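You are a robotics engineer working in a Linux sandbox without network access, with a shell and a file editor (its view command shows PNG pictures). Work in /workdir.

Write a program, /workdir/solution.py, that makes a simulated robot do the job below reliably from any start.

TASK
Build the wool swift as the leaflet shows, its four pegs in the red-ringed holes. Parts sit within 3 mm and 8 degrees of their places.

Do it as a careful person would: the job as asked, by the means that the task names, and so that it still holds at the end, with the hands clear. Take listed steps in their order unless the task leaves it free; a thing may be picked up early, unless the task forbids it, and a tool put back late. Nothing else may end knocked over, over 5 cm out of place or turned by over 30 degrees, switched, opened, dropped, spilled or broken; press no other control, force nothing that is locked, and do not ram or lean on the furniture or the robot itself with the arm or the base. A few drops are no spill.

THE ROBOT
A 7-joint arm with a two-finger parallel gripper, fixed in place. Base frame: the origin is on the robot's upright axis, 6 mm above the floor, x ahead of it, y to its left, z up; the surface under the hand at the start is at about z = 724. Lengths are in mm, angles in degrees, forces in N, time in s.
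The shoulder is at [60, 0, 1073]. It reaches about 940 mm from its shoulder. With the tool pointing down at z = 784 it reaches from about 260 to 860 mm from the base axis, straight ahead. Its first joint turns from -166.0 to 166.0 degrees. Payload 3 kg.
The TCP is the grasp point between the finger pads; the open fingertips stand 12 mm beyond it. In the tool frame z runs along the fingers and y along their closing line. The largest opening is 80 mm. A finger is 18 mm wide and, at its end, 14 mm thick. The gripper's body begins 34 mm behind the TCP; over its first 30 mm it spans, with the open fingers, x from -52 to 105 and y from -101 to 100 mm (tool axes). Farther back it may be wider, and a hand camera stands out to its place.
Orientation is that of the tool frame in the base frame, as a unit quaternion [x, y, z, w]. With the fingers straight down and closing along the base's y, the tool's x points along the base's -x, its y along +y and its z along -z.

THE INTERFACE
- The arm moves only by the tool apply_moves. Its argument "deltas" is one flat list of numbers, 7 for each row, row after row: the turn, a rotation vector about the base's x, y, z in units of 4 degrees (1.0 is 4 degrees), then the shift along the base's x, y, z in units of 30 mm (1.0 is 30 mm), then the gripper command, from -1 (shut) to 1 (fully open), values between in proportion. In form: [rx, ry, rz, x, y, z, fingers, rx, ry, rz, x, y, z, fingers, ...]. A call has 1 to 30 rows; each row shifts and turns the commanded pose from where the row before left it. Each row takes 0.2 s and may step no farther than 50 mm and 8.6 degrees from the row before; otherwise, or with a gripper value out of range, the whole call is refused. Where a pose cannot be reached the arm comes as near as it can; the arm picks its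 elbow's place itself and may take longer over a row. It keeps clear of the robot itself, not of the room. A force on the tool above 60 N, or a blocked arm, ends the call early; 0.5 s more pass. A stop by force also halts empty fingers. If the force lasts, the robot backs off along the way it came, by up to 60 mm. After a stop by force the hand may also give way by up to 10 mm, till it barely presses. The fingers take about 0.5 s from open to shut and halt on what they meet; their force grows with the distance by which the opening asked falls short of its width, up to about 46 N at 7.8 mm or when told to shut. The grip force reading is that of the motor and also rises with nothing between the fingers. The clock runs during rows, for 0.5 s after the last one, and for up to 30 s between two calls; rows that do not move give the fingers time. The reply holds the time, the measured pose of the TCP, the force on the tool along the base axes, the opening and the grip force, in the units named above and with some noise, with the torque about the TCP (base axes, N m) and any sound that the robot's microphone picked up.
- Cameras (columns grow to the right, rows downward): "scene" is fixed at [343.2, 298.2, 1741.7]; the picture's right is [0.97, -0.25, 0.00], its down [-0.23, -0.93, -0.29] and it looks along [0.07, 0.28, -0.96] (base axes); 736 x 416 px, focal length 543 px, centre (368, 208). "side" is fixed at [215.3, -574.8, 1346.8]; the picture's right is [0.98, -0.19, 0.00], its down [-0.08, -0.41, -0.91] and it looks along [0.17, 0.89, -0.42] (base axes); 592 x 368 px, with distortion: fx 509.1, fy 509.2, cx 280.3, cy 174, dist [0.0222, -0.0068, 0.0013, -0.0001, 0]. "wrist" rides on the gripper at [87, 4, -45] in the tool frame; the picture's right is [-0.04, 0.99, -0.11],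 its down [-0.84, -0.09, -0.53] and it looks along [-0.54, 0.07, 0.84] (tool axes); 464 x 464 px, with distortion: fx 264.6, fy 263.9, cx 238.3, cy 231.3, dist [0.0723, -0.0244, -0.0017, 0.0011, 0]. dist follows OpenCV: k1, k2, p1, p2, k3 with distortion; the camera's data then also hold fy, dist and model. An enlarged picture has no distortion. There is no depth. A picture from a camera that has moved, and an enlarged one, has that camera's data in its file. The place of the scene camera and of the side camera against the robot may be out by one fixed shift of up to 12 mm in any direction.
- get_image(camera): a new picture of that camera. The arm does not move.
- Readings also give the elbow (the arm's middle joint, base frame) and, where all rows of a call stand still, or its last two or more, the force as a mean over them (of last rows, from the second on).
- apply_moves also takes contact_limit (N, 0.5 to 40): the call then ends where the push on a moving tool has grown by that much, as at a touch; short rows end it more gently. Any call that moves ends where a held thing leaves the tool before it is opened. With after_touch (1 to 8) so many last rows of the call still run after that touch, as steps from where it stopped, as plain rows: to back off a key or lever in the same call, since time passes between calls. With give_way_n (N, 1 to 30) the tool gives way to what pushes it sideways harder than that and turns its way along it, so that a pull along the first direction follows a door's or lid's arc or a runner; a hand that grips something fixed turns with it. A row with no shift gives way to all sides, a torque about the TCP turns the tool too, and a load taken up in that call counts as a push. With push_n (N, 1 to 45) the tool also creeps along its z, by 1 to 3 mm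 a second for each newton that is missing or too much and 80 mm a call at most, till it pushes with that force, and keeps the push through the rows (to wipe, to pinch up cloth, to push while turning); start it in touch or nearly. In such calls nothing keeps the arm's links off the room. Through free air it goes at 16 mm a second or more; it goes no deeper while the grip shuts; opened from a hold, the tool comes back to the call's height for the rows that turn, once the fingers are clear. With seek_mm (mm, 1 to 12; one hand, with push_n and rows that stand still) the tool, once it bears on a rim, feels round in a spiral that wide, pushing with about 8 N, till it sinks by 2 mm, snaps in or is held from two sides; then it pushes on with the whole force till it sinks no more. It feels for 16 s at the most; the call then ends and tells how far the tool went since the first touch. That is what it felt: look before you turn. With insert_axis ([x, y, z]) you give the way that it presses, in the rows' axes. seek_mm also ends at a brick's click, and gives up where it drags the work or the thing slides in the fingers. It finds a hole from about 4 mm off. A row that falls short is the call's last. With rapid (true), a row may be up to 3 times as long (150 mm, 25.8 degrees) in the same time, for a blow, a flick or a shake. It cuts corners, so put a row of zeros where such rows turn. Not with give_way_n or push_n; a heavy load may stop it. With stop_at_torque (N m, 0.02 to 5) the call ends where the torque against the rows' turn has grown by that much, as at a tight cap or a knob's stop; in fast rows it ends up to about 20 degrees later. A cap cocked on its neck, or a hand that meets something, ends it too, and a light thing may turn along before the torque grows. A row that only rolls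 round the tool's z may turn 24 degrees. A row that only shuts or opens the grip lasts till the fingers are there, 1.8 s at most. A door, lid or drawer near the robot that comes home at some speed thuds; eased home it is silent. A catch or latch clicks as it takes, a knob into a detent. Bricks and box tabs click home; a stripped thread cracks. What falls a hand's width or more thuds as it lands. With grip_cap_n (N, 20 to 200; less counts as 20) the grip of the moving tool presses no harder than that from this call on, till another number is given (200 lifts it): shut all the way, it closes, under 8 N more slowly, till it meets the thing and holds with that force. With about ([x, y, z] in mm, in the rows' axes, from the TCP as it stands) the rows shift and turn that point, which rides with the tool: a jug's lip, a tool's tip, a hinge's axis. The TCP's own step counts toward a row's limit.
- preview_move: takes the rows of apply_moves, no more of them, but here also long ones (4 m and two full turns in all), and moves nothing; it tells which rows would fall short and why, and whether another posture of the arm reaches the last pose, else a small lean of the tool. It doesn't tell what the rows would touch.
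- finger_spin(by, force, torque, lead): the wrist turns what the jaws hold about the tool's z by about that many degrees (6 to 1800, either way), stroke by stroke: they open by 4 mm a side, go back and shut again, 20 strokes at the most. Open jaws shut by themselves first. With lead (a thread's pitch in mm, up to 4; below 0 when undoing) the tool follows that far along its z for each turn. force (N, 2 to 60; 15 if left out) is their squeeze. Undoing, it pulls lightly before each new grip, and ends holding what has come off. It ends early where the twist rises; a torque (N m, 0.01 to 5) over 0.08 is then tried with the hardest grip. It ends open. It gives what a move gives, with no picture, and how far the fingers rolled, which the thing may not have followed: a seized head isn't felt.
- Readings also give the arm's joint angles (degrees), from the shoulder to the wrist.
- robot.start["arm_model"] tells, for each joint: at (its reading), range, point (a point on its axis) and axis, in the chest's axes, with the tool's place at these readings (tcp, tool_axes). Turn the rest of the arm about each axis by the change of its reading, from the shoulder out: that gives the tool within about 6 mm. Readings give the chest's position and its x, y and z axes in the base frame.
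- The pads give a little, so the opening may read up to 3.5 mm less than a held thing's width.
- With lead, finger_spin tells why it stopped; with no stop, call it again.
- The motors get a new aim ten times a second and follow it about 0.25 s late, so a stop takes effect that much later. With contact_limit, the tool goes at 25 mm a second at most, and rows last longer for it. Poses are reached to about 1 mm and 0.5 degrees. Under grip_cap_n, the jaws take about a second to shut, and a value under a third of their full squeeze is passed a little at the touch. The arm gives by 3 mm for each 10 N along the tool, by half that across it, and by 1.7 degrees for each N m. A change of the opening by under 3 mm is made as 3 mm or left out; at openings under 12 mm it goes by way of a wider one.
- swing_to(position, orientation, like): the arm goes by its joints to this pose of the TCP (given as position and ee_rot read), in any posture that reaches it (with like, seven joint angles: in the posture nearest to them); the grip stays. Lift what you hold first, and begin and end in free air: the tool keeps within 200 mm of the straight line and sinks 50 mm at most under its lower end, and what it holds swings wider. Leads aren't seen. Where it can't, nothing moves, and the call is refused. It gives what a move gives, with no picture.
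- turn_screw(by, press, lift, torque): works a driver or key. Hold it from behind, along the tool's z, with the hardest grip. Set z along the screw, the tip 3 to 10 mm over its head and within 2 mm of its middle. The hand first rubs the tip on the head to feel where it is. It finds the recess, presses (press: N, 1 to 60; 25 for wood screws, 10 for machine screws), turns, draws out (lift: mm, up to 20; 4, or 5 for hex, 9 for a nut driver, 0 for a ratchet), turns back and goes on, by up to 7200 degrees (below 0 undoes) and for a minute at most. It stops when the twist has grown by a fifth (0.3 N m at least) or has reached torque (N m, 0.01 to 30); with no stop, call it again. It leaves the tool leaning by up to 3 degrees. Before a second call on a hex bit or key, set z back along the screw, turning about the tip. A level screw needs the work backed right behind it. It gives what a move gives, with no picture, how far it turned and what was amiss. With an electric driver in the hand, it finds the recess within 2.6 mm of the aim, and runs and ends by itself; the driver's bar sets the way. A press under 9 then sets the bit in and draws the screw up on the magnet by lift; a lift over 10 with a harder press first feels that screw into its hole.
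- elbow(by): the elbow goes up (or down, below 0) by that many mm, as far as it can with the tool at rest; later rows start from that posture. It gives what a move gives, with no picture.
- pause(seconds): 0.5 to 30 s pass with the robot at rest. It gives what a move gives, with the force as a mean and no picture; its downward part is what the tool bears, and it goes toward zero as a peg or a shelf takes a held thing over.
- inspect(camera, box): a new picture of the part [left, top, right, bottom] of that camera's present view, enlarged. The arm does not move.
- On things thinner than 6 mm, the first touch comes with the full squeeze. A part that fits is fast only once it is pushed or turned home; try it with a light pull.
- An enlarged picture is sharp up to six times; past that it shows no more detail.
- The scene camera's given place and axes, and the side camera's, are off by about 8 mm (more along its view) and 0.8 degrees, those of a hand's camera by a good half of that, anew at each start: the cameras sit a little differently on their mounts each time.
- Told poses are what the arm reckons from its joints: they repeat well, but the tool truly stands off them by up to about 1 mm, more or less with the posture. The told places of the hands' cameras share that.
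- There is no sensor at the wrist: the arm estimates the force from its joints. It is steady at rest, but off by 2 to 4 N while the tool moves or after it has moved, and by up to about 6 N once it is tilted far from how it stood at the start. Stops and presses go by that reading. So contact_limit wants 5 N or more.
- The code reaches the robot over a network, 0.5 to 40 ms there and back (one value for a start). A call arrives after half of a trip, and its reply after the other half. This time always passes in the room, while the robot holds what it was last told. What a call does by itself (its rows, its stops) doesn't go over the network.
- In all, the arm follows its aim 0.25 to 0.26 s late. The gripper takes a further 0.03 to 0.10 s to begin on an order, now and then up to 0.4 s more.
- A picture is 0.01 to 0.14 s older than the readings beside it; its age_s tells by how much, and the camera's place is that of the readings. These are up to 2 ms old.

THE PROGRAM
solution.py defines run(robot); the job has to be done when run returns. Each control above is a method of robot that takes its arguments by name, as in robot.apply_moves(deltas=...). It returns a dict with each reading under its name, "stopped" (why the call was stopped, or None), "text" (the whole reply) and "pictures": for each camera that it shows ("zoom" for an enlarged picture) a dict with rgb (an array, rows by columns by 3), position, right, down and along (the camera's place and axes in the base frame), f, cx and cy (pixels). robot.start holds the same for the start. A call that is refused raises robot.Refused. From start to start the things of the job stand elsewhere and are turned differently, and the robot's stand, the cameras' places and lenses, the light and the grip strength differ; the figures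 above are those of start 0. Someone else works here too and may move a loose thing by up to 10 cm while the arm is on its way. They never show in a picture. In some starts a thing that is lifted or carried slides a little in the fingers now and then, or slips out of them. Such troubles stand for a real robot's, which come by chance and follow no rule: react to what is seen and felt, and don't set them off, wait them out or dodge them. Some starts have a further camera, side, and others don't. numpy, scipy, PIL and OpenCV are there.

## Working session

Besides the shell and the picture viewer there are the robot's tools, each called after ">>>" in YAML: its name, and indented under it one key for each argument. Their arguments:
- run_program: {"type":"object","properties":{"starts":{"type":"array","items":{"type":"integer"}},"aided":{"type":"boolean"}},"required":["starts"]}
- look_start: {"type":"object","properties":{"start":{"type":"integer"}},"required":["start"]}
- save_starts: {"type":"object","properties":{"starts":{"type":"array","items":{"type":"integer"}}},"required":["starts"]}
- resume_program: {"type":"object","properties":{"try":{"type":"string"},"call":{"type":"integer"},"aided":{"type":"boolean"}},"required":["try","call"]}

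Start 0 reads:
time_s: 0.0
position: [431.5, 222.1, 1044.4]
ee_rot: [0.001, 1.0, 0.0, -0.001]
force: [0.0, 0.0, 0.0]
ft_torque: [0.0, 0.0, 0.0]
width: 80.0
gripper_force: 0.0
joint angles: [29.3, -18.0, 1.5, 142.2, 0.6, 55.8, 30.4]
elbow: [41.9, -6.8, 1399.0]
chest position: [-0.0, 0.0, 1072.9]
chest axes: [[1.0, -0.0004, 0.0], [0.0004, 1.0, 0.0], [0.0, 0.0, 1.0]]
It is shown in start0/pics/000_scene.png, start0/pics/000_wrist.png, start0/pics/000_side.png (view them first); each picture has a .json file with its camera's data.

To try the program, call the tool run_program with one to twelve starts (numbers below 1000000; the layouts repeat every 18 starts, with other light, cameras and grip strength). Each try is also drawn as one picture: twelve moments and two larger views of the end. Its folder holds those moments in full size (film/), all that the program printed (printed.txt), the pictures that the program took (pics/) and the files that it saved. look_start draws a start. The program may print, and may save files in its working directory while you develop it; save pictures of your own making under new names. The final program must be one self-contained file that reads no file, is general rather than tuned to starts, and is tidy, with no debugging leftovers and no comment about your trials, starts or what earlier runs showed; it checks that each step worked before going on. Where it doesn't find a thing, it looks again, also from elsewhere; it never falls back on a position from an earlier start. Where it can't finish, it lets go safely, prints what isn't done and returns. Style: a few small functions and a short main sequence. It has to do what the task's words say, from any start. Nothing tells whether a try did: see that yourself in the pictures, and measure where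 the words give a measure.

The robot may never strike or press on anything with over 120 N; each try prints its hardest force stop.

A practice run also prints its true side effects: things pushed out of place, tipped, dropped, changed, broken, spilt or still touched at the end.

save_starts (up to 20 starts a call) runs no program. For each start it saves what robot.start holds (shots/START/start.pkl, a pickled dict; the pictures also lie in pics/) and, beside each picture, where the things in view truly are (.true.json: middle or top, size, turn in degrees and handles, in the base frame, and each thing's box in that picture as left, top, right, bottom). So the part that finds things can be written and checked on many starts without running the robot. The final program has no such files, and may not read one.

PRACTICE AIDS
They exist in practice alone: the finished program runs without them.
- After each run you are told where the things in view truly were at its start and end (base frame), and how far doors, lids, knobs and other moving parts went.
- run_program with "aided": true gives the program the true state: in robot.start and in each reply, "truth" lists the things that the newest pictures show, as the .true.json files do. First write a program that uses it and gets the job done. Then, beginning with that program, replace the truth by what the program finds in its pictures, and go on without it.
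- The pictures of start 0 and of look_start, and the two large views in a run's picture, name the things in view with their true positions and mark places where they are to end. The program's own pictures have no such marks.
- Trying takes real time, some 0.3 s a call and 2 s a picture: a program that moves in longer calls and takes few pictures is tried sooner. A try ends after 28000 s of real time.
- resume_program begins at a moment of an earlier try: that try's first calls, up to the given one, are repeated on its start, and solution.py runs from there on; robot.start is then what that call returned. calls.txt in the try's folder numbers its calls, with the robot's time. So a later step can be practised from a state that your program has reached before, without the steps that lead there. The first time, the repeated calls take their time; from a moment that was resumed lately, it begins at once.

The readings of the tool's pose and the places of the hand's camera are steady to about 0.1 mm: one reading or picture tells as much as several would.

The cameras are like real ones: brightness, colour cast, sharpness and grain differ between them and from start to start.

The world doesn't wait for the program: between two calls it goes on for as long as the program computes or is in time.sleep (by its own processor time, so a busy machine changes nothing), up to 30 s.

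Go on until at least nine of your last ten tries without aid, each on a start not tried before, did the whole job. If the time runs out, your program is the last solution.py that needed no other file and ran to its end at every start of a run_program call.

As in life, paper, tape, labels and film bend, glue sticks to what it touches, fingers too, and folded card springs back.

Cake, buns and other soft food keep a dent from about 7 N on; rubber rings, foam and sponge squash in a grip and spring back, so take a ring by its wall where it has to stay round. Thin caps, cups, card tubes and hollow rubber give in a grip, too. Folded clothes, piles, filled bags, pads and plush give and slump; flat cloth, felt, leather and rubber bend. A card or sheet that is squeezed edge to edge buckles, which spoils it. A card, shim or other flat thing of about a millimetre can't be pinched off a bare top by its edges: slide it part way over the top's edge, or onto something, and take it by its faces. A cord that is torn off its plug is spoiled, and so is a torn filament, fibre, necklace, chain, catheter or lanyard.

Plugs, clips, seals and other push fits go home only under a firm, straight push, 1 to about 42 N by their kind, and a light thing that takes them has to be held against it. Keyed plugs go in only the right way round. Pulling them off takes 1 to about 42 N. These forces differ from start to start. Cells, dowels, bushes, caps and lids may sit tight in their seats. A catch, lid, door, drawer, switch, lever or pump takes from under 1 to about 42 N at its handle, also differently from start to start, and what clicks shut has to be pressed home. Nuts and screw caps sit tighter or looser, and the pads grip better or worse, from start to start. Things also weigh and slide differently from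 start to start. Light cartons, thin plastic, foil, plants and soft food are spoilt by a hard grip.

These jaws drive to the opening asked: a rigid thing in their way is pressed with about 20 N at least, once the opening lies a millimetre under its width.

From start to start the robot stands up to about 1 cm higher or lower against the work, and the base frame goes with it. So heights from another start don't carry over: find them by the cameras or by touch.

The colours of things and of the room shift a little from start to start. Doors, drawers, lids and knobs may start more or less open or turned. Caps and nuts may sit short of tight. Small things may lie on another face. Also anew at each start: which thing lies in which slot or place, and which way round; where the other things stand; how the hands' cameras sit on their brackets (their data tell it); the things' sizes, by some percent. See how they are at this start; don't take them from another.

```bash
cd /workdir; ls -laR . | head -50; cat start0/pics/*.json; nproc; free -g
```

```text
.:
total 16
drwxr-xr-x  4 agent agent 4096 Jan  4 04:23 .
drwxr-xr-x 22 root  root  4096 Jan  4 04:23 ..
drwxr-xr-x  2 agent agent 4096 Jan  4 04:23 pics
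drwxr-xr-x  3 agent agent 4096 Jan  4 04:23 start0

./pics:
total 8
drwxr-xr-x 2 agent agent 4096 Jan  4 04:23 .
drwxr-xr-x 4 agent agent 4096 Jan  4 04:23 ..

./start0:
total 12
drwxr-xr-x 3 agent agent 4096 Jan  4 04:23 .
drwxr-xr-x 4 agent agent 4096 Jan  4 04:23 ..
drwxr-xr-x 2 agent agent 4096 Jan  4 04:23 pics

./start0/pics:
total 1036
drwxr-xr-x 2 agent agent   4096 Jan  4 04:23 .
drwxr-xr-x 3 agent agent   4096 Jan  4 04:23 ..
-rw-r--r-- 1 agent agent    196 Jan  1  1970 000_scene.json
-rw-r--r-- 1 agent agent 466069 Jan  1  1970 000_scene.png
-rw-r--r-- 1 agent agent    275 Jan  1  1970 000_side.json
-rw-r--r-- 1 agent agent 294815 Jan  1  1970 000_side.png
-rw-r--r-- 1 agent agent    275 Jan  1  1970 000_wrist.json
-rw-r--r-- 1 agent agent 276206 Jan  1  1970 000_wrist.png
{"position": [343.2, 298.2, 1741.7], "right": [0.9694, -0.2456, 0.0], "down": [-0.2349, -0.9269, -0.2928], "along": [0.0719, 0.2838, -0.9562], "f": 542.8, "cx": 368.0, "cy": 208.0, "age_s": 0.017}{"position": [215.3, -574.8, 1346.8], "right": [0.9823, -0.1876, 0.0], "down": [-0.0789, -0.413, -0.9073], "along": [0.1702, 0.8912, -0.4204], "f": 509.1, "cx": 280.3, "cy": 174.0, "fy": 509.2, "dist": [0.0222, -0.0068, 0.0013, -0.0001, 0], "model": "radial", "age_s": 0.036}{"position": [343.6, 225.9, 1090.0], "right": [0.0387, 0.9936, 0.1061], "down": [0.8427, -0.0896, 0.5308], "along": [0.5369, 0.0689, -0.8408], "f": 264.6, "cx": 238.3, "cy": 231.3, "fy": 263.9, "dist": [0.0723, -0.0244, -0.0017, 0.0011, 0], "model": "radial", "age_s": 0.046}2
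               total        used        free      shared  buff/cache   available
Mem:               3           0           3           0           0           3
Swap:              0           0           0
```

View /workdir/start0/pics/000_scene.png

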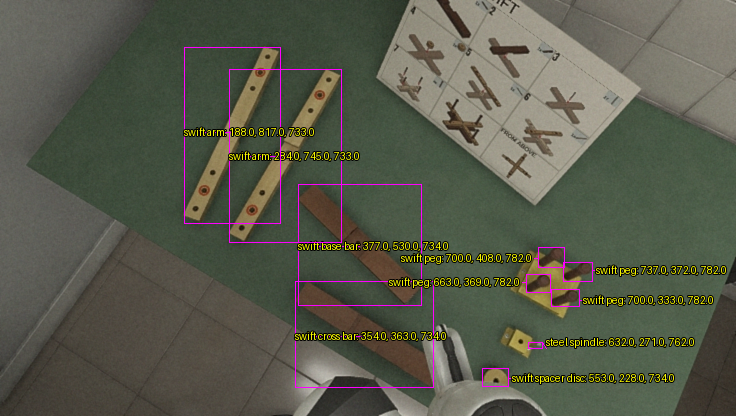

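View /workdir/start0/pics/000_wrist.png

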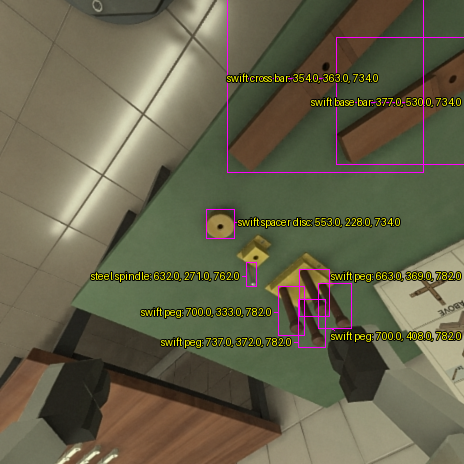

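View /workdir/start0/pics/000_side.png

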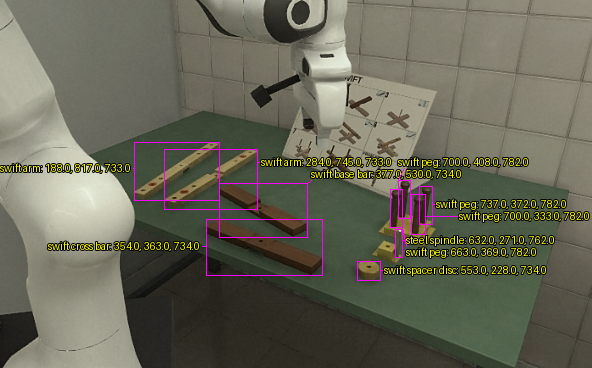

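>>> save_starts:
  starts: [0,1,2,3,4,5,6,7,8,9,10,11,12,13,14,15,16,17]

```text
shots/0: start.pkl, pics/000_scene.true.json, pics/000_wrist.true.json, pics/000_side.true.json
shots/1: start.pkl, 
shots/2: start.pkl, 
shots/3: start.pkl, 
shots/4: start.pkl, pics/000_scene.true.json, pics/000_wrist.true.json, pics/000_side.true.json
shots/5: start.pkl, pics/000_scene.true.json, pics/000_wrist.true.json, pics/000_side.true.json
shots/6: start.pkl, 
shots/7: start.pkl, pics/000_scene.true.json, pics/000_wrist.true.json, pics/000_side.true.json
shots/8: start.pkl, 
shots/9: start.pkl, 
shots/10: start.pkl, 
shots/11: start.pkl, 
shots/12: start.pkl, 
shots/13: start.pkl, 
shots/14: start.pkl, 
shots/15: start.pkl, 
shots/16: start.pkl, 
shots/17: start.pkl, 
```

```bash
cd /workdir; cat > solution.py <<'E'
import pickle
def run(robot):
    print({k:v for k,v in robot.start.items() if k!='pictures'})
    print(dir(robot))
    r=robot.inspect(camera='scene',box=[370,0,650,210])
    print({k:v for k,v in r.items() if k!='pictures'})
    for k,p in r['pictures'].items(): print(k,{a:(b if a!='rgb' else b.shape) for a,b in p.items()})
    robot.inspect(camera='scene',box=[380,0,520,110])
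    robot.inspect(camera='scene',box=[480,20,620,130])
    robot.inspect(camera='scene',box=[430,90,570,200])
    robot.inspect(camera='scene',box=[170,30,370,250])
    robot.inspect(camera='scene',box=[470,230,610,400])
    robot.inspect(camera='side',box=[280,70,440,200])
    robot.inspect(camera='side',box=[340,170,450,290])
    robot.inspect(camera='side',box=[130,130,330,280])
E
```

```text
(no output)
```

>>> run_program:
  starts: [0]
  aided: true

```text
start 0: the program ran to its end; ended at 0 s after 9 calls; force stops 0; side effects: none; picture: runs/002_start0/film.png
truly, at the start (base frame, mm): swift base bar middle [377.0, 530.0, 734.0], turned 121.0 degrees; swift cross bar middle [354.0, 363.0, 734.0], turned 135.0 degrees; steel spindle middle [632.0, 271.0, 762.0], turned -40.0 degrees; swift spacer disc middle [553.0, 228.0, 734.0], turned -149.0 degrees; swift arm middle [284.0, 745.0, 733.0], turned 49.0 degrees; swift arm middle [188.0, 817.0, 733.0], turned 56.0 degrees; swift peg middle [663.0, 369.0, 782.0], turned -44.0 degrees; swift peg middle [700.0, 333.0, 782.0], turned -44.0 degrees; swift peg middle [700.0, 408.0, 782.0], turned -44.0 degrees; swift peg middle [737.0, 372.0, 782.0], turned -44.0 degrees
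truly, at the end (base frame, mm): swift base bar middle [377.0, 530.0, 734.0], turned 121.0 degrees; swift cross bar middle [354.0, 363.0, 734.0], turned 135.0 degrees; steel spindle middle [632.0, 271.0, 762.0], turned -40.0 degrees; swift spacer disc middle [553.0, 228.0, 734.0], turned -149.0 degrees; swift arm middle [284.0, 745.0, 733.0], turned 49.0 degrees; swift arm middle [188.0, 817.0, 733.0], turned 56.0 degrees; swift peg middle [663.0, 369.0, 782.0], turned -44.0 degrees; swift peg middle [700.0, 333.0, 782.0], turned -44.0 degrees; swift peg middle [700.0, 408.0, 782.0], turned -44.0 degrees; swift peg middle [737.0, 372.0, 782.0], turned -44.0 degrees
, 0.0005, -1.0]], 'slides': [False, False, False, False, False, False, False], 'tcp': [431.3, 222.3, -28.6], 'tool_axes': [[-1.0, 0.0007, 0.001], [0.0007, 1.0, 0.0005], [-0.001, 0.0005, -1.0]]}}
['Refused', '__class__', '__copy__', '__deepcopy__', '__delattr__', '__dict__', '__dir__', '__doc__', '__eq__', '__firstlineno__', '__format__', '__ge__', '__getattr__', '__getattribute__', '__getstate__', '__gt__', '__hash__', '__init__', '__init_subclass__', '__le__', '__lt__', '__module__', '__ne__', '__new__', '__reduce__', '__reduce_ex__', '__repr__', '__setattr__', '__sizeof__', '__static_attributes__', '__str__', '__subclasshook__', '__weakref__', '_answer', '_n', 'start']
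{'stopped': None, 'text': '1.98 times; it has an f, cx and cy of its own', '1.98 times; it has an f, cx and cy of its own': '', 'truth': [{'name': 'swift base bar', 'centre': [377.0, 530.0, 734.0], 'size': [285.0, 43.0, 20.0], 'yaw': 121.0, 'tilt': 0, 'foot_top_z': [724.0, 744.0]}, {'name': 'swift cross bar', 'centre': [354.0, 363.0, 734.0], 'size': [285.0, 43.0, 20.0], 'yaw': 135.0, 'tilt': 0, 'foot_top_z': [724.0, 744.0]}, {'name': 'steel spindle', 'centre': [632.0, 271.0, 762.0], 'size': [8.0, 8.0, 67.0], 'yaw': -40.0, 'tilt': 0, 'foot_top_z': [728.0, 795.0]}, {'name': 'swift spacer disc', 'centre': [553.0, 228.0, 734.0], 'size': [42.0, 42.0, 20.0], 'yaw': -149.0, 'tilt': 0, 'foot_top_z': [724.0, 744.0]}, {'name': 'swift arm', 'centre': [284.0, 745.0, 733.0], 'size': [394.0, 33.0, 18.0], 'yaw': 49.0, 'tilt': 0, 'foot_top_z': [724.0, 742.0]}, {'name': 'swift arm', 'centre': [188.0, 817.0, 733.0], 'size': [394.0, 33.0, 18.0], 'yaw': 56.0, 'tilt': 180, 'foot_top_z': [724.0, 742.0]}, {'name': 'swift peg', 'centre': [663.0, 369.0, 782.0], 'size': [22.0, 22.0, 107.0], 'yaw': -44.0, 'tilt': 0, 'foot_top_z': [728.0, 835.0]}, {'name': 'swift peg', 'centre': [700.0, 333.0, 782.0], 'size': [22.0, 22.0, 107.0], 'yaw': -44.0, 'tilt': 0, 'foot_top_z': [728.0, 835.0]}, {'name': 'swift peg', 'centre': [700.0, 408.0, 782.0], 'size': [22.0, 22.0, 107.0], 'yaw': -44.0, 'tilt': 0, 'foot_top_z': [728.0, 835.0]}, {'name': 'swift peg', 'centre': [737.0, 372.0, 782.0], 'size': [22.0, 22.0, 107.0], 'yaw': -44.0, 'tilt': 0, 'foot_top_z': [728.0, 835.0]}]}
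zoom {'position': array([ 343.2,  298.2, 1741.7]), 'right': array([ 0.9694, -0.2456,  0.    ]), 'down': array([-0.2349, -0.9269, -0.2928]), 'along': array([ 0.0719,  0.2838, -0.9562]), 'f': 1075.2, 'cx': 86.7, 'cy': 412.0, 'age_s': 0.024, 'rgb': (416, 736, 3)}
```

```bash
cd /workdir; ls -R runs shots/0 shots/1 | head -80; cat runs/002_start0/printed.txt | head -c 5000; cat shots/0/pics/000_scene.true.json; python3 -c "
import pickle
d=pickle.load(open('shots/1/start.pkl','rb'));print({k:v for k,v in d.items() if k!='pictures'}, d['pictures'].keys())"
```

```text
runs:
002_start0

runs/002_start0:
calls.txt
film
film.png
pics
printed.txt
solution.py

runs/002_start0/film:
00_0s.png
01_0s.png
02_0s.png
03_0s.png
04_0s.png
05_0s.png
06_0s.png
07_0s.png
08_0s.png
09_0s.png
10_0s.png
11_0s.png

runs/002_start0/pics:
000_scene.json
000_scene.png
000_side.json
000_side.png
000_wrist.json
000_wrist.png
001_zoom.json
001_zoom.png
002_zoom.json
002_zoom.png
003_zoom.json
003_zoom.png
004_zoom.json
004_zoom.png
005_zoom.json
005_zoom.png
006_zoom.json
006_zoom.png
007_zoom.json
007_zoom.png
008_zoom.json
008_zoom.png
009_zoom.json
009_zoom.png

shots/0:
pics
start.pkl

shots/0/pics:
000_scene.json
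000_scene.png
000_scene.true.json
000_side.json
000_side.png
000_side.true.json
000_wrist.json
000_wrist.png
000_wrist.true.json

shots/1:
pics
start.pkl

shots/1/pics:
000_scene.json
000_scene.png
000_side.json
000_side.png
000_wrist.json
000_wrist.png
{'stopped': None, 'text': 'time_s: 0.0\nposition: [431.5, 222.1, 1044.4]\nee_rot: [0.001, 1.0, 0.0, -0.001]\nforce: [0.0, 0.0, 0.0]\nft_torque: [0.0, 0.0, 0.0]\nwidth: 80.0\ngripper_force: 0.0\njoint angles: [29.3, -18.0, 1.5, 142.2, 0.6, 55.8, 30.4]\nelbow: [41.9, -6.8, 1399.0]\nchest position: [-0.0, 0.0, 1072.9]\nchest axes: [[1.0, -0.0004, 0.0], [0.0004, 1.0, 0.0], [0.0, 0.0, 1.0]]', 'time_s': 0.0, 'position': [431.5, 222.1, 1044.4], 'ee_rot': [0.001, 1.0, 0.0, -0.001], 'force': [0.0, 0.0, 0.0], 'ft_torque': [0.0, 0.0, 0.0], 'width': 80.0, 'gripper_force': 0.0, 'joint angles': [29.3, -18.0, 1.5, 142.2, 0.6, 55.8, 30.4], 'elbow': [41.9, -6.8, 1399.0], 'chest position': [-0.0, 0.0, 1072.9], 'chest axes': [[1.0, -0.0004, 0.0], [0.0004, 1.0, 0.0], [0.0, 0.0, 1.0]], 'truth': [{'name': 'swift base bar', 'centre': [377.0, 530.0, 734.0], 'size': [285.0, 43.0, 20.0], 'yaw': 121.0, 'tilt': 0, 'foot_top_z': [724.0, 744.0]}, {'name': 'swift cross bar', 'centre': [354.0, 363.0, 734.0], 'size': [285.0, 43.0, 20.0], 'yaw': 135.0, 'tilt': 0, 'foot_top_z': [724.0, 744.0]}, {'name': 'steel spindle', 'centre': [632.0, 271.0, 762.0], 'size': [8.0, 8.0, 67.0], 'yaw': -40.0, 'tilt': 0, 'foot_top_z': [728.0, 795.0]}, {'name': 'swift spacer disc', 'centre': [553.0, 228.0, 734.0], 'size': [42.0, 42.0, 20.0], 'yaw': -149.0, 'tilt': 0, 'foot_top_z': [724.0, 744.0]}, {'name': 'swift arm', 'centre': [284.0, 745.0, 733.0], 'size': [394.0, 33.0, 18.0], 'yaw': 49.0, 'tilt': 0, 'foot_top_z': [724.0, 742.0]}, {'name': 'swift arm', 'centre': [188.0, 817.0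, 733.0], 'size': [394.0, 33.0, 18.0], 'yaw': 56.0, 'tilt': 180, 'foot_top_z': [724.0, 742.0]}, {'name': 'swift peg', 'centre': [663.0, 369.0, 782.0], 'size': [22.0, 22.0, 107.0], 'yaw': -44.0, 'tilt': 0, 'foot_top_z': [728.0, 835.0]}, {'name': 'swift peg', 'centre': [700.0, 333.0, 782.0], 'size': [22.0, 22.0, 107.0], 'yaw': -44.0, 'tilt': 0, 'foot_top_z': [728.0, 835.0]}, {'name': 'swift peg', 'centre': [700.0, 408.0, 782.0], 'size': [22.0, 22.0, 107.0], 'yaw': -44.0, 'tilt': 0, 'foot_top_z': [728.0, 835.0]}, {'name': 'swift peg', 'centre': [737.0, 372.0, 782.0], 'size': [22.0, 22.0, 107.0], 'yaw': -44.0, 'tilt': 0, 'foot_top_z': [728.0, 835.0]}], 'arm_model': {'at': [29.31, -17.99, 1.52, 142.18, 0.64, 55.84, 30.44], 'range': [[-164.0, 164.0], [-99.0, 99.0], [-164.0, 164.0], [6.0, 174.0], [-164.0, 164.0], [-33.0, 179.0], [-209.0, 119.0]], 'point': [[60.0, 0.0, 0.0], [60.0, 0.0, 0.0], [-25.1, -47.8, 300.5], [42.2, -7.5, 326.0], [355.6, 177.6, 178.5], [355.6, 177.6, 178.5], [431.4, 222.2, 71.4]], 'axis': [[0.0, 0.0, 1.0], [-0.4895, 0.872, 0.0], [-0.2694, -0.1512, 0.9511], [-0.5114, 0.8593, -0.0082], [0.7132, 0.419, -0.562], [-0.506, 0.8625, 0.001], [-0.001, 0.0005, -1.0]], 'slides': [False, False, False, False, False, False, False], 'tcp': [431.3, 222.3, -28.6], 'tool_axes': [[-1.0, 0.0007, 0.001], [0.0007, 1.0, 0.0005], [-0.001, 0.0005, -1.0]]}}
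['Refused', '__class__', '__copy__', '__deepcopy__', '__delattr__', '__dict__', '__dir__', '__doc__', '__eq__', '__firstlineno__', '__format__', '__ge__', '__getattr__', '__getattribute__', '__getstate__', '__gt__', '__hash__', '__init__', '__init_subclass__', '__le__', '__lt__', '__module__', '__ne__', '__new__', '__reduce__', '__reduce_ex__', '__repr__', '__setattr__', '__sizeof__', '__static_attributes__', '__str__', '__subclasshook__', '__weakref__', '_answer', '_n', 'start']
{'stopped': None, 'text': '1.98 times; it has an f, cx and cy of its own', '1.98 times; it has an f, cx and cy of its own': '', 'truth': [{'name': 'swift base bar', 'centre': [377.0, 530.0, 734.0], 'size': [285.0, 43.0, 20.0], 'yaw': 121.0, 'tilt': 0, 'foot_top_z': [724.0, 744.0]}, {'name': 'swift cross bar', 'centre': [354.0, 363.0, 734.0], 'size': [285.0, 43.0, 20.0], 'yaw': 135.0, 'tilt': 0, 'foot_top_z': [724.0, 744.0]}, {'name': 'steel spindle', 'centre': [632.0, 271.0, 762.0], 'size': [8.0, 8.0, 67.0], 'yaw': -40.0, 'tilt': 0, 'foot_top_z': [728.0, 795.0]}, {'name': 'swift spacer disc', 'centre': [553.0, 228.0, 734.0], 'size': [42.0, 42.0, 20.0], 'yaw': -149.0, 'tilt': 0, 'foot_top_z': [724.0, 744.0]}, {'name': 'swift arm', 'centre': [284.0, 745.0, 733.0], 'size': [394.0, 33.0, 18.0], 'yaw': 49.0, 'tilt': 0, 'foot_top_z': [724.0, 742.0]}, {'name': 'swift arm', 'centre': [188.0, 817.0, 733.0], 'size': [394.0, 33.0, 18.0], 'yaw': 56.0, 'tilt': 180, 'foot_top_z': [724.0, 742.0]}, {'name': 'swift peg', 'centre': [663.0, 369.0, 782.0], 'size': [22.0, 22.0, 107.0], 'yaw': -44.0, 'tilt': 0, 'foot_top_z': [728.0, 835.0]}, {'name': 'swift peg', 'centre': [700.0, 333.0, 782.0], 'size': [22.0, 22.0, 107.0], 'yaw': -44.0, 'tilt': 0, 'foot_top_z': [728.0, 835.0]}, {'name': 'swift peg', 'centre': [700.0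, 408.0, 782.0], 'size': [22.0, 22.0, 107.0], 'yaw': -44.0, 'tilt': 0, 'foot_top_z': [728.0, 835.0]}, {'name': 'swift peg', 'centre': [737.0, 372.0, 782.0], 'size': [22.0, 22.0, 107.0], 'yaw': -44.0, 'tilt': 0, 'foot_top_z': [728.0, 835.0]}]}
zoom {'position': array([ 343.2,  298.{"time_s": 0.0, "things": [{"name": "swift base bar", "centre": [377.0, 530.0, 734.0], "size": [285.0, 43.0, 20.0], "yaw": 121.0, "tilt": 0, "foot_top_z": [724.0, 744.0], "box": [298, 184, 421, 305]}, {"name": "swift cross bar", "centre": [354.0, 363.0, 734.0], "size": [285.0, 43.0, 20.0], "yaw": 135.0, "tilt": 0, "foot_top_z": [724.0, 744.0], "box": [295, 281, 433, 387]}, {"name": "steel spindle", "centre": [632.0, 271.0, 762.0], "size": [8.0, 8.0, 67.0], "yaw": -40.0, "tilt": 0, "foot_top_z": [728.0, 795.0], "box": [528, 342, 542, 348]}, {"name": "swift spacer disc", "centre": [553.0, 228.0, 734.0], "size": [42.0, 42.0, 20.0], "yaw": -149.0, "tilt": 0, "foot_top_z": [724.0, 744.0], "box": [482, 368, 508, 386]}, {"name": "swift arm", "centre": [284.0, 745.0, 733.0], "size": [394.0, 33.0, 18.0], "yaw": 49.0, "tilt": 0, "foot_top_z": [724.0, 742.0], "box": [229, 69, 341, 242]}, {"name": "swift arm", "centre": [188.0, 817.0, 733.0], "size": [394.0, 33.0, 18.0], "yaw": 56.0, "tilt": 180, "foot_top_z": [724.0, 742.0], "box": [184, 47, 280, 223]}, {"name": "swift peg", "centre": [663.0, 369.0, 782.0], "size": [22.0, 22.0, 107.0], "yaw": -44.0, "tilt": 0, "foot_top_z": [728.0, 835.0], "box": [526, 274, 550, 292]}, {"name": "swift peg", "centre": [700.0, 333.0, 782.0], "size": [22.0, 22.0, 107.0], "yaw": -44.0, "tilt": 0, "foot_top_z": [728.0, 835.0], "box": [551, 289, 579, 306]}, {"name": "swift peg", "centre": [700.0, 408.0, 782.0], "size": [22.0, 22.0, 107.0], "yaw": -44.0, "tilt": 0, "foot_top_z":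 [728.0, 835.0], "box": [538, 247, 564, 267]}, {"name": "swift peg", "centre": [737.0, 372.0, 782.0], "size": [22.0, 22.0, 107.0], "yaw": -44.0, "tilt": 0, "foot_top_z": [728.0, 835.0], "box": [563, 262, 592, 281]}]}{'stopped': None, 'text': 'time_s: 0.0\nposition: [208.2, 406.0, 1035.6]\nee_rot: [-0.003, 1.0, -0.003, 0.001]\nforce: [0.0, 0.0, 0.0]\nft_torque: [0.0, 0.0, 0.0]\nwidth: 79.9\ngripper_force: 0.1\njoint angles: [69.7, -17.3, 0.2, 142.9, -0.2, 54.6, 69.8]\nelbow: [54.1, -14.1, 1398.9]\nchest position: [-0.0, -0.1, 1073.0]\nchest axes: [[1.0, 0.0003, 0.0], [-0.0003, 1.0, 0.0], [0.0, 0.0, 1.0]]', 'time_s': 0.0, 'position': [208.2, 406.0, 1035.6], 'ee_rot': [-0.003, 1.0, -0.003, 0.001], 'force': [0.0, 0.0, 0.0], 'ft_torque': [0.0, 0.0, 0.0], 'width': 79.9, 'gripper_force': 0.1, 'joint angles': [69.7, -17.3, 0.2, 142.9, -0.2, 54.6, 69.8], 'elbow': [54.1, -14.1, 1398.9], 'chest position': [-0.0, -0.1, 1073.0], 'chest axes': [[1.0, 0.0003, 0.0], [-0.0003, 1.0, 0.0], [0.0, 0.0, 1.0]], 'arm_model': {'at': [69.74, -17.3, 0.24, 142.88, -0.2, 54.65, 69.8], 'range': [[-164.0, 164.0], [-99.0, 99.0], [-164.0, 164.0], [6.0, 174.0], [-164.0, 164.0], [-33.0, 179.0], [-209.0, 119.0]], 'point': [[60.0, 0.0, 0.0], [60.0, 0.0, 0.0], [27.5, -88.1, 301.7], [54.4, -14.1, 326.2], [178.0, 324.3, 169.9], [178.0, 324.3, 169.9], [208.2, 406.5, 62.5]], 'axis': [[0.0, 0.0, 1.0], [-0.9382, 0.3462, 0.0], [-0.1029, -0.2789, 0.9548], [-0.9395, 0.3425, -0.0012], [0.2792, 0.7638, -0.582], [-0.9402, 0.3406, -0.0041], [0.0024, -0.0053, -1.0]], 'slides': [False, False, False, False, False, False, False], 'tcp': [208.5, 406.0, -37.5], 'tool_axes': [[-1.0, -0.0051, -0.0024], [-0.005, 1.0, -0.0053], [0.0024, -0.0053, -1.0]]}} dict_keys(['scene', 'wrist', 'side'])
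```

View /workdir/runs/002_start0/pics/001_zoom.png

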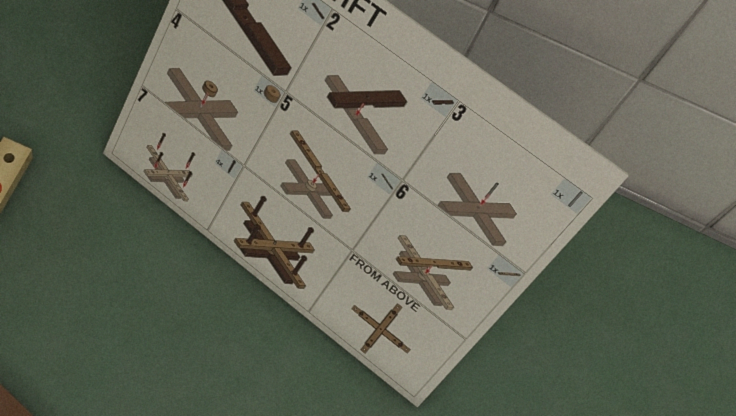

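View /workdir/runs/002_start0/pics/002_zoom.png

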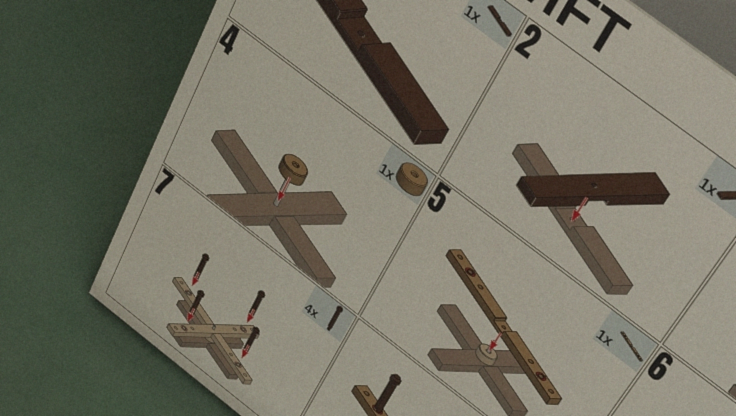

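View /workdir/runs/002_start0/pics/003_zoom.png

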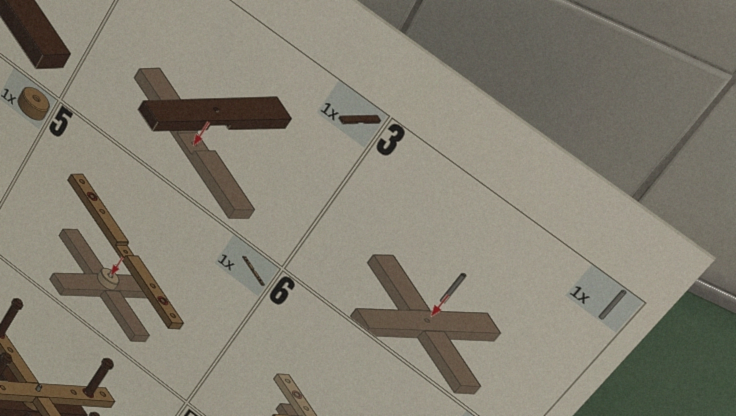

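View /workdir/runs/002_start0/pics/004_zoom.png

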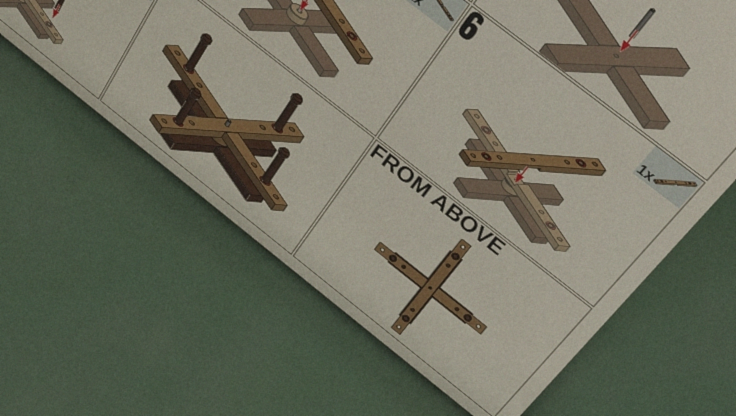

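View /workdir/runs/002_start0/pics/008_zoom.png

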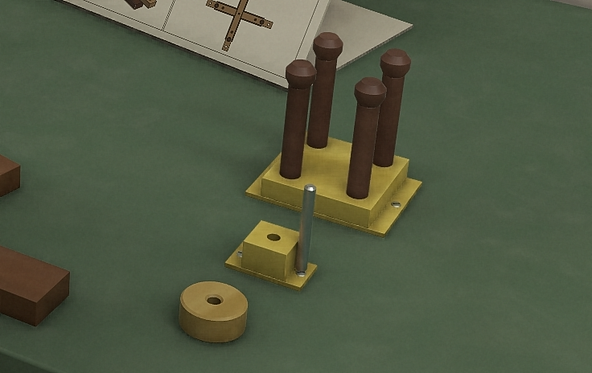

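View /workdir/runs/002_start0/pics/009_zoom.png

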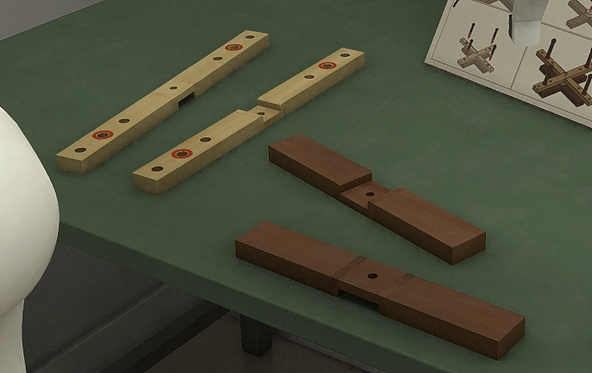

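```bash
cd /workdir; cat > mont.py <<'E'
import pickle,sys,numpy as np
from PIL import Image,ImageDraw
def sheet(ims,cols,out,labels=None):
    w=max(i.size[0] for i in ims);h=max(i.size[1] for i in ims)
    rows=(len(ims)+cols-1)//cols
    S=Image.new('RGB',(w*cols,h*rows))
    for k,i in enumerate(ims):
        S.paste(i,((k%cols)*w,(k//cols)*h))
        if labels: ImageDraw.Draw(S).text(((k%cols)*w+4,(k//cols)*h+4),str(labels[k]),fill=(255,255,0))
    S.save(out)
if __name__=='__main__':
    D=[pickle.load(open(f'shots/{s}/start.pkl','rb')) for s in range(18)]
    for s,d in enumerate(D): print(s,d['position'],d['joint angles'],{k:(p['rgb'].shape,np.round(p['position']),round(p['f'])) for k,p in d['pictures'].items()})
    for j in range(3):
        sheet([Image.fromarray(d['pictures']['scene']['rgb']) for d in D[j*6:j*6+6]],2,f'/tmp/sc{j}.png',list(range(j*6,j*6+6)))
E
python3 mont.py; ls shots/*/pics/*.true.json
```

```text
0 [431.5, 222.1, 1044.4] [29.3, -18.0, 1.5, 142.2, 0.6, 55.8, 30.4] {'scene': ((416, 736, 3), array([ 343.,  298., 1742.]), 543), 'wrist': ((464, 464, 3), array([ 344.,  226., 1090.]), 265), 'side': ((368, 592, 3), array([ 215., -575., 1347.]), 509)}
1 [208.2, 406.0, 1035.6] [69.7, -17.3, 0.2, 142.9, -0.2, 54.6, 69.8] {'scene': ((416, 736, 3), array([ 102.,  385., 1821.]), 395), 'wrist': ((464, 464, 3), array([ 120.,  409., 1085.]), 240), 'side': ((368, 592, 3), array([ 811., -395., 1204.]), 447)}
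2 [408.7, 261.2, 1036.8] [36.7, -16.9, 0.2, 142.3, 0.0, 54.7, 36.8] {'scene': ((416, 736, 3), array([ -12.,  580., 1749.]), 355), 'wrist': ((464, 464, 3), array([ 323.,  255., 1084.]), 221), 'side': ((368, 592, 3), array([ 407., -371., 1170.]), 494)}
3 [436.7, -75.2, 1010.4] [-10.1, -24.2, -1.2, 153.2, -0.6, 50.9, -10.8] {'scene': ((416, 736, 3), array([ 130.,  153., 1810.]), 572), 'wrist': ((464, 464, 3), array([ 352.,  -71., 1057.]), 245), 'side': ((368, 592, 3), array([ 705., -516., 1199.]), 499)}
4 [414.0, 376.6, 1010.2] [46.5, -1.1, 0.3, 129.4, 0.1, 51.7, 46.7] {'scene': ((416, 736, 3), array([ 328.,  267., 1775.]), 397), 'wrist': ((464, 464, 3), array([ 323.,  377., 1055.]), 279), 'side': ((368, 592, 3), array([ 658., -314., 1076.]), 509)}
5 [530.9, -64.1, 1059.6] [-1.7, -11.6, -5.8, 133.4, -1.3, 58.2, -6.7] {'scene': ((416, 736, 3), array([ 198.,   29., 2113.]), 572), 'wrist': ((464, 464, 3), array([ 441.,  -70., 1110.]), 238), 'side': ((368, 592, 3), array([  321., -1224.,  1286.]), 519)}
6 [397.7, 247.7, 999.5] [36.1, -16.7, 0.1, 148.2, 0.1, 48.4, 36.2] {'scene': ((416, 736, 3), array([ 414.,  553., 1828.]), 372), 'wrist': ((464, 464, 3), array([ 304.,  242., 1046.]), 226), 'side': ((368, 592, 3), array([ 568., -379., 1138.]), 484)}
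7 [471.9, -56.6, 992.7] [-3.5, -16.6, -4.4, 149.2, -1.7, 47.3, -6.5] {'scene': ((416, 736, 3), array([ -79.,  437., 2090.]), 572), 'wrist': ((464, 464, 3), array([ 379.,  -50., 1042.]), 230), 'side': ((368, 592, 3), array([ 371., -809., 1242.]), 499)}
8 [164.1, 422.2, 1006.9] [76.0, -14.5, 0.1, 144.9, 0.0, 49.6, 76.1] {'scene': ((416, 736, 3), array([ 160.,  415., 1808.]), 407), 'wrist': ((464, 464, 3), array([  72.,  419., 1055.]), 260), 'side': ((368, 592, 3), array([ 810., -162., 1083.]), 484)}
9 [419.9, 171.0, 1002.6] [25.5, -20.7, -0.1, 151.4, 0.0, 49.2, 25.5] {'scene': ((416, 736, 3), array([ 342.,  155., 1812.]), 409), 'wrist': ((464, 464, 3), array([ 328.,  175., 1053.]), 253), 'side': ((368, 592, 3), array([ 130., -738., 1256.]), 457)}
10 [488.4, 108.6, 1032.0] [14.1, -15.5, 0.1, 141.7, 0.1, 53.7, 14.2] {'scene': ((416, 736, 3), array([ 211.,  359., 1798.]), 456), 'wrist': ((464, 464, 3), array([ 400.,  105., 1080.]), 227), 'side': ((368, 592, 3), array([-557.,  469., 1216.]), 421)}
11 [427.3, 291.6, 1028.0] [38.4, -10.5, 0.0, 137.2, -0.1, 53.2, 38.4] {'scene': ((416, 736, 3), array([ 311.,  155., 1753.]), 398), 'wrist': ((464, 464, 3), array([ 336.,  296., 1078.]), 251), 'side': ((368, 592, 3), array([ 708., -353., 1178.]), 504)}
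12 [282.3, 478.3, 1081.6] [63.6, -3.8, 1.4, 121.5, 0.1, 62.4, 65.1] {'scene': ((416, 736, 3), array([ 257.,  398., 1800.]), 509), 'wrist': ((464, 464, 3), array([ 195.,  480., 1132.]), 223), 'side': ((368, 592, 3), array([-460.,  586., 1085.]), 444)}
13 [399.9, 274.7, 985.2] [38.4, -12.0, 0.5, 145.9, 0.2, 46.1, 38.8] {'scene': ((416, 736, 3), array([ 244.,  139., 2110.]), 572), 'wrist': ((464, 464, 3), array([ 312.,  280., 1032.]), 256), 'side': ((368, 592, 3), array([ 604., -386., 1081.]), 509)}
14 [438.8, -43.3, 1072.5] [-5.5, -29.6, -0.9, 147.9, -0.5, 61.7, -6.0] {'scene': ((416, 736, 3), array([  70.,  267., 1851.]), 572), 'wrist': ((464, 464, 3), array([ 347.,  -41., 1122.]), 208), 'side': ((368, 592, 3), array([-618.,  357., 1156.]), 494)}
15 [436.8, 210.8, 1071.7] [28.5, -20.0, 0.7, 139.8, 0.3, 60.2, 29.0] {'scene': ((416, 736, 3), array([  46.,  400., 1794.]), 503), 'wrist': ((464, 464, 3), array([ 350.,  214., 1118.]), 216), 'side': ((368, 592, 3), array([ 727., -272., 1113.]), 489)}
16 [460.9, -76.4, 1087.9] [-8.9, -25.2, -1.8, 141.9, -0.8, 63.3, -10.1] {'scene': ((416, 736, 3), array([ 412.,  206., 1850.]), 462), 'wrist': ((464, 464, 3), array([ 374.,  -76., 1138.]), 239), 'side': ((368, 592, 3), array([ 636., -492., 1157.]), 509)}
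17 [451.0, 234.2, 1030.6] [30.4, -12.9, 0.6, 139.4, 0.1, 53.6, 30.9] {'scene': ((416, 736, 3), array([ 388.,  -63., 2192.]), 498), 'wrist': ((464, 464, 3), array([ 359.,  230., 1078.]), 234), 'side': ((368, 592, 3), array([ 588., -632., 1124.]), 494)}
shots/0/pics/000_scene.true.json
shots/0/pics/000_side.true.json
shots/0/pics/000_wrist.true.json
shots/4/pics/000_scene.true.json
shots/4/pics/000_side.true.json
shots/4/pics/000_wrist.true.json
shots/5/pics/000_scene.true.json
shots/5/pics/000_side.true.json
shots/5/pics/000_wrist.true.json
shots/7/pics/000_scene.true.json
shots/7/pics/000_side.true.json
shots/7/pics/000_wrist.true.json
```

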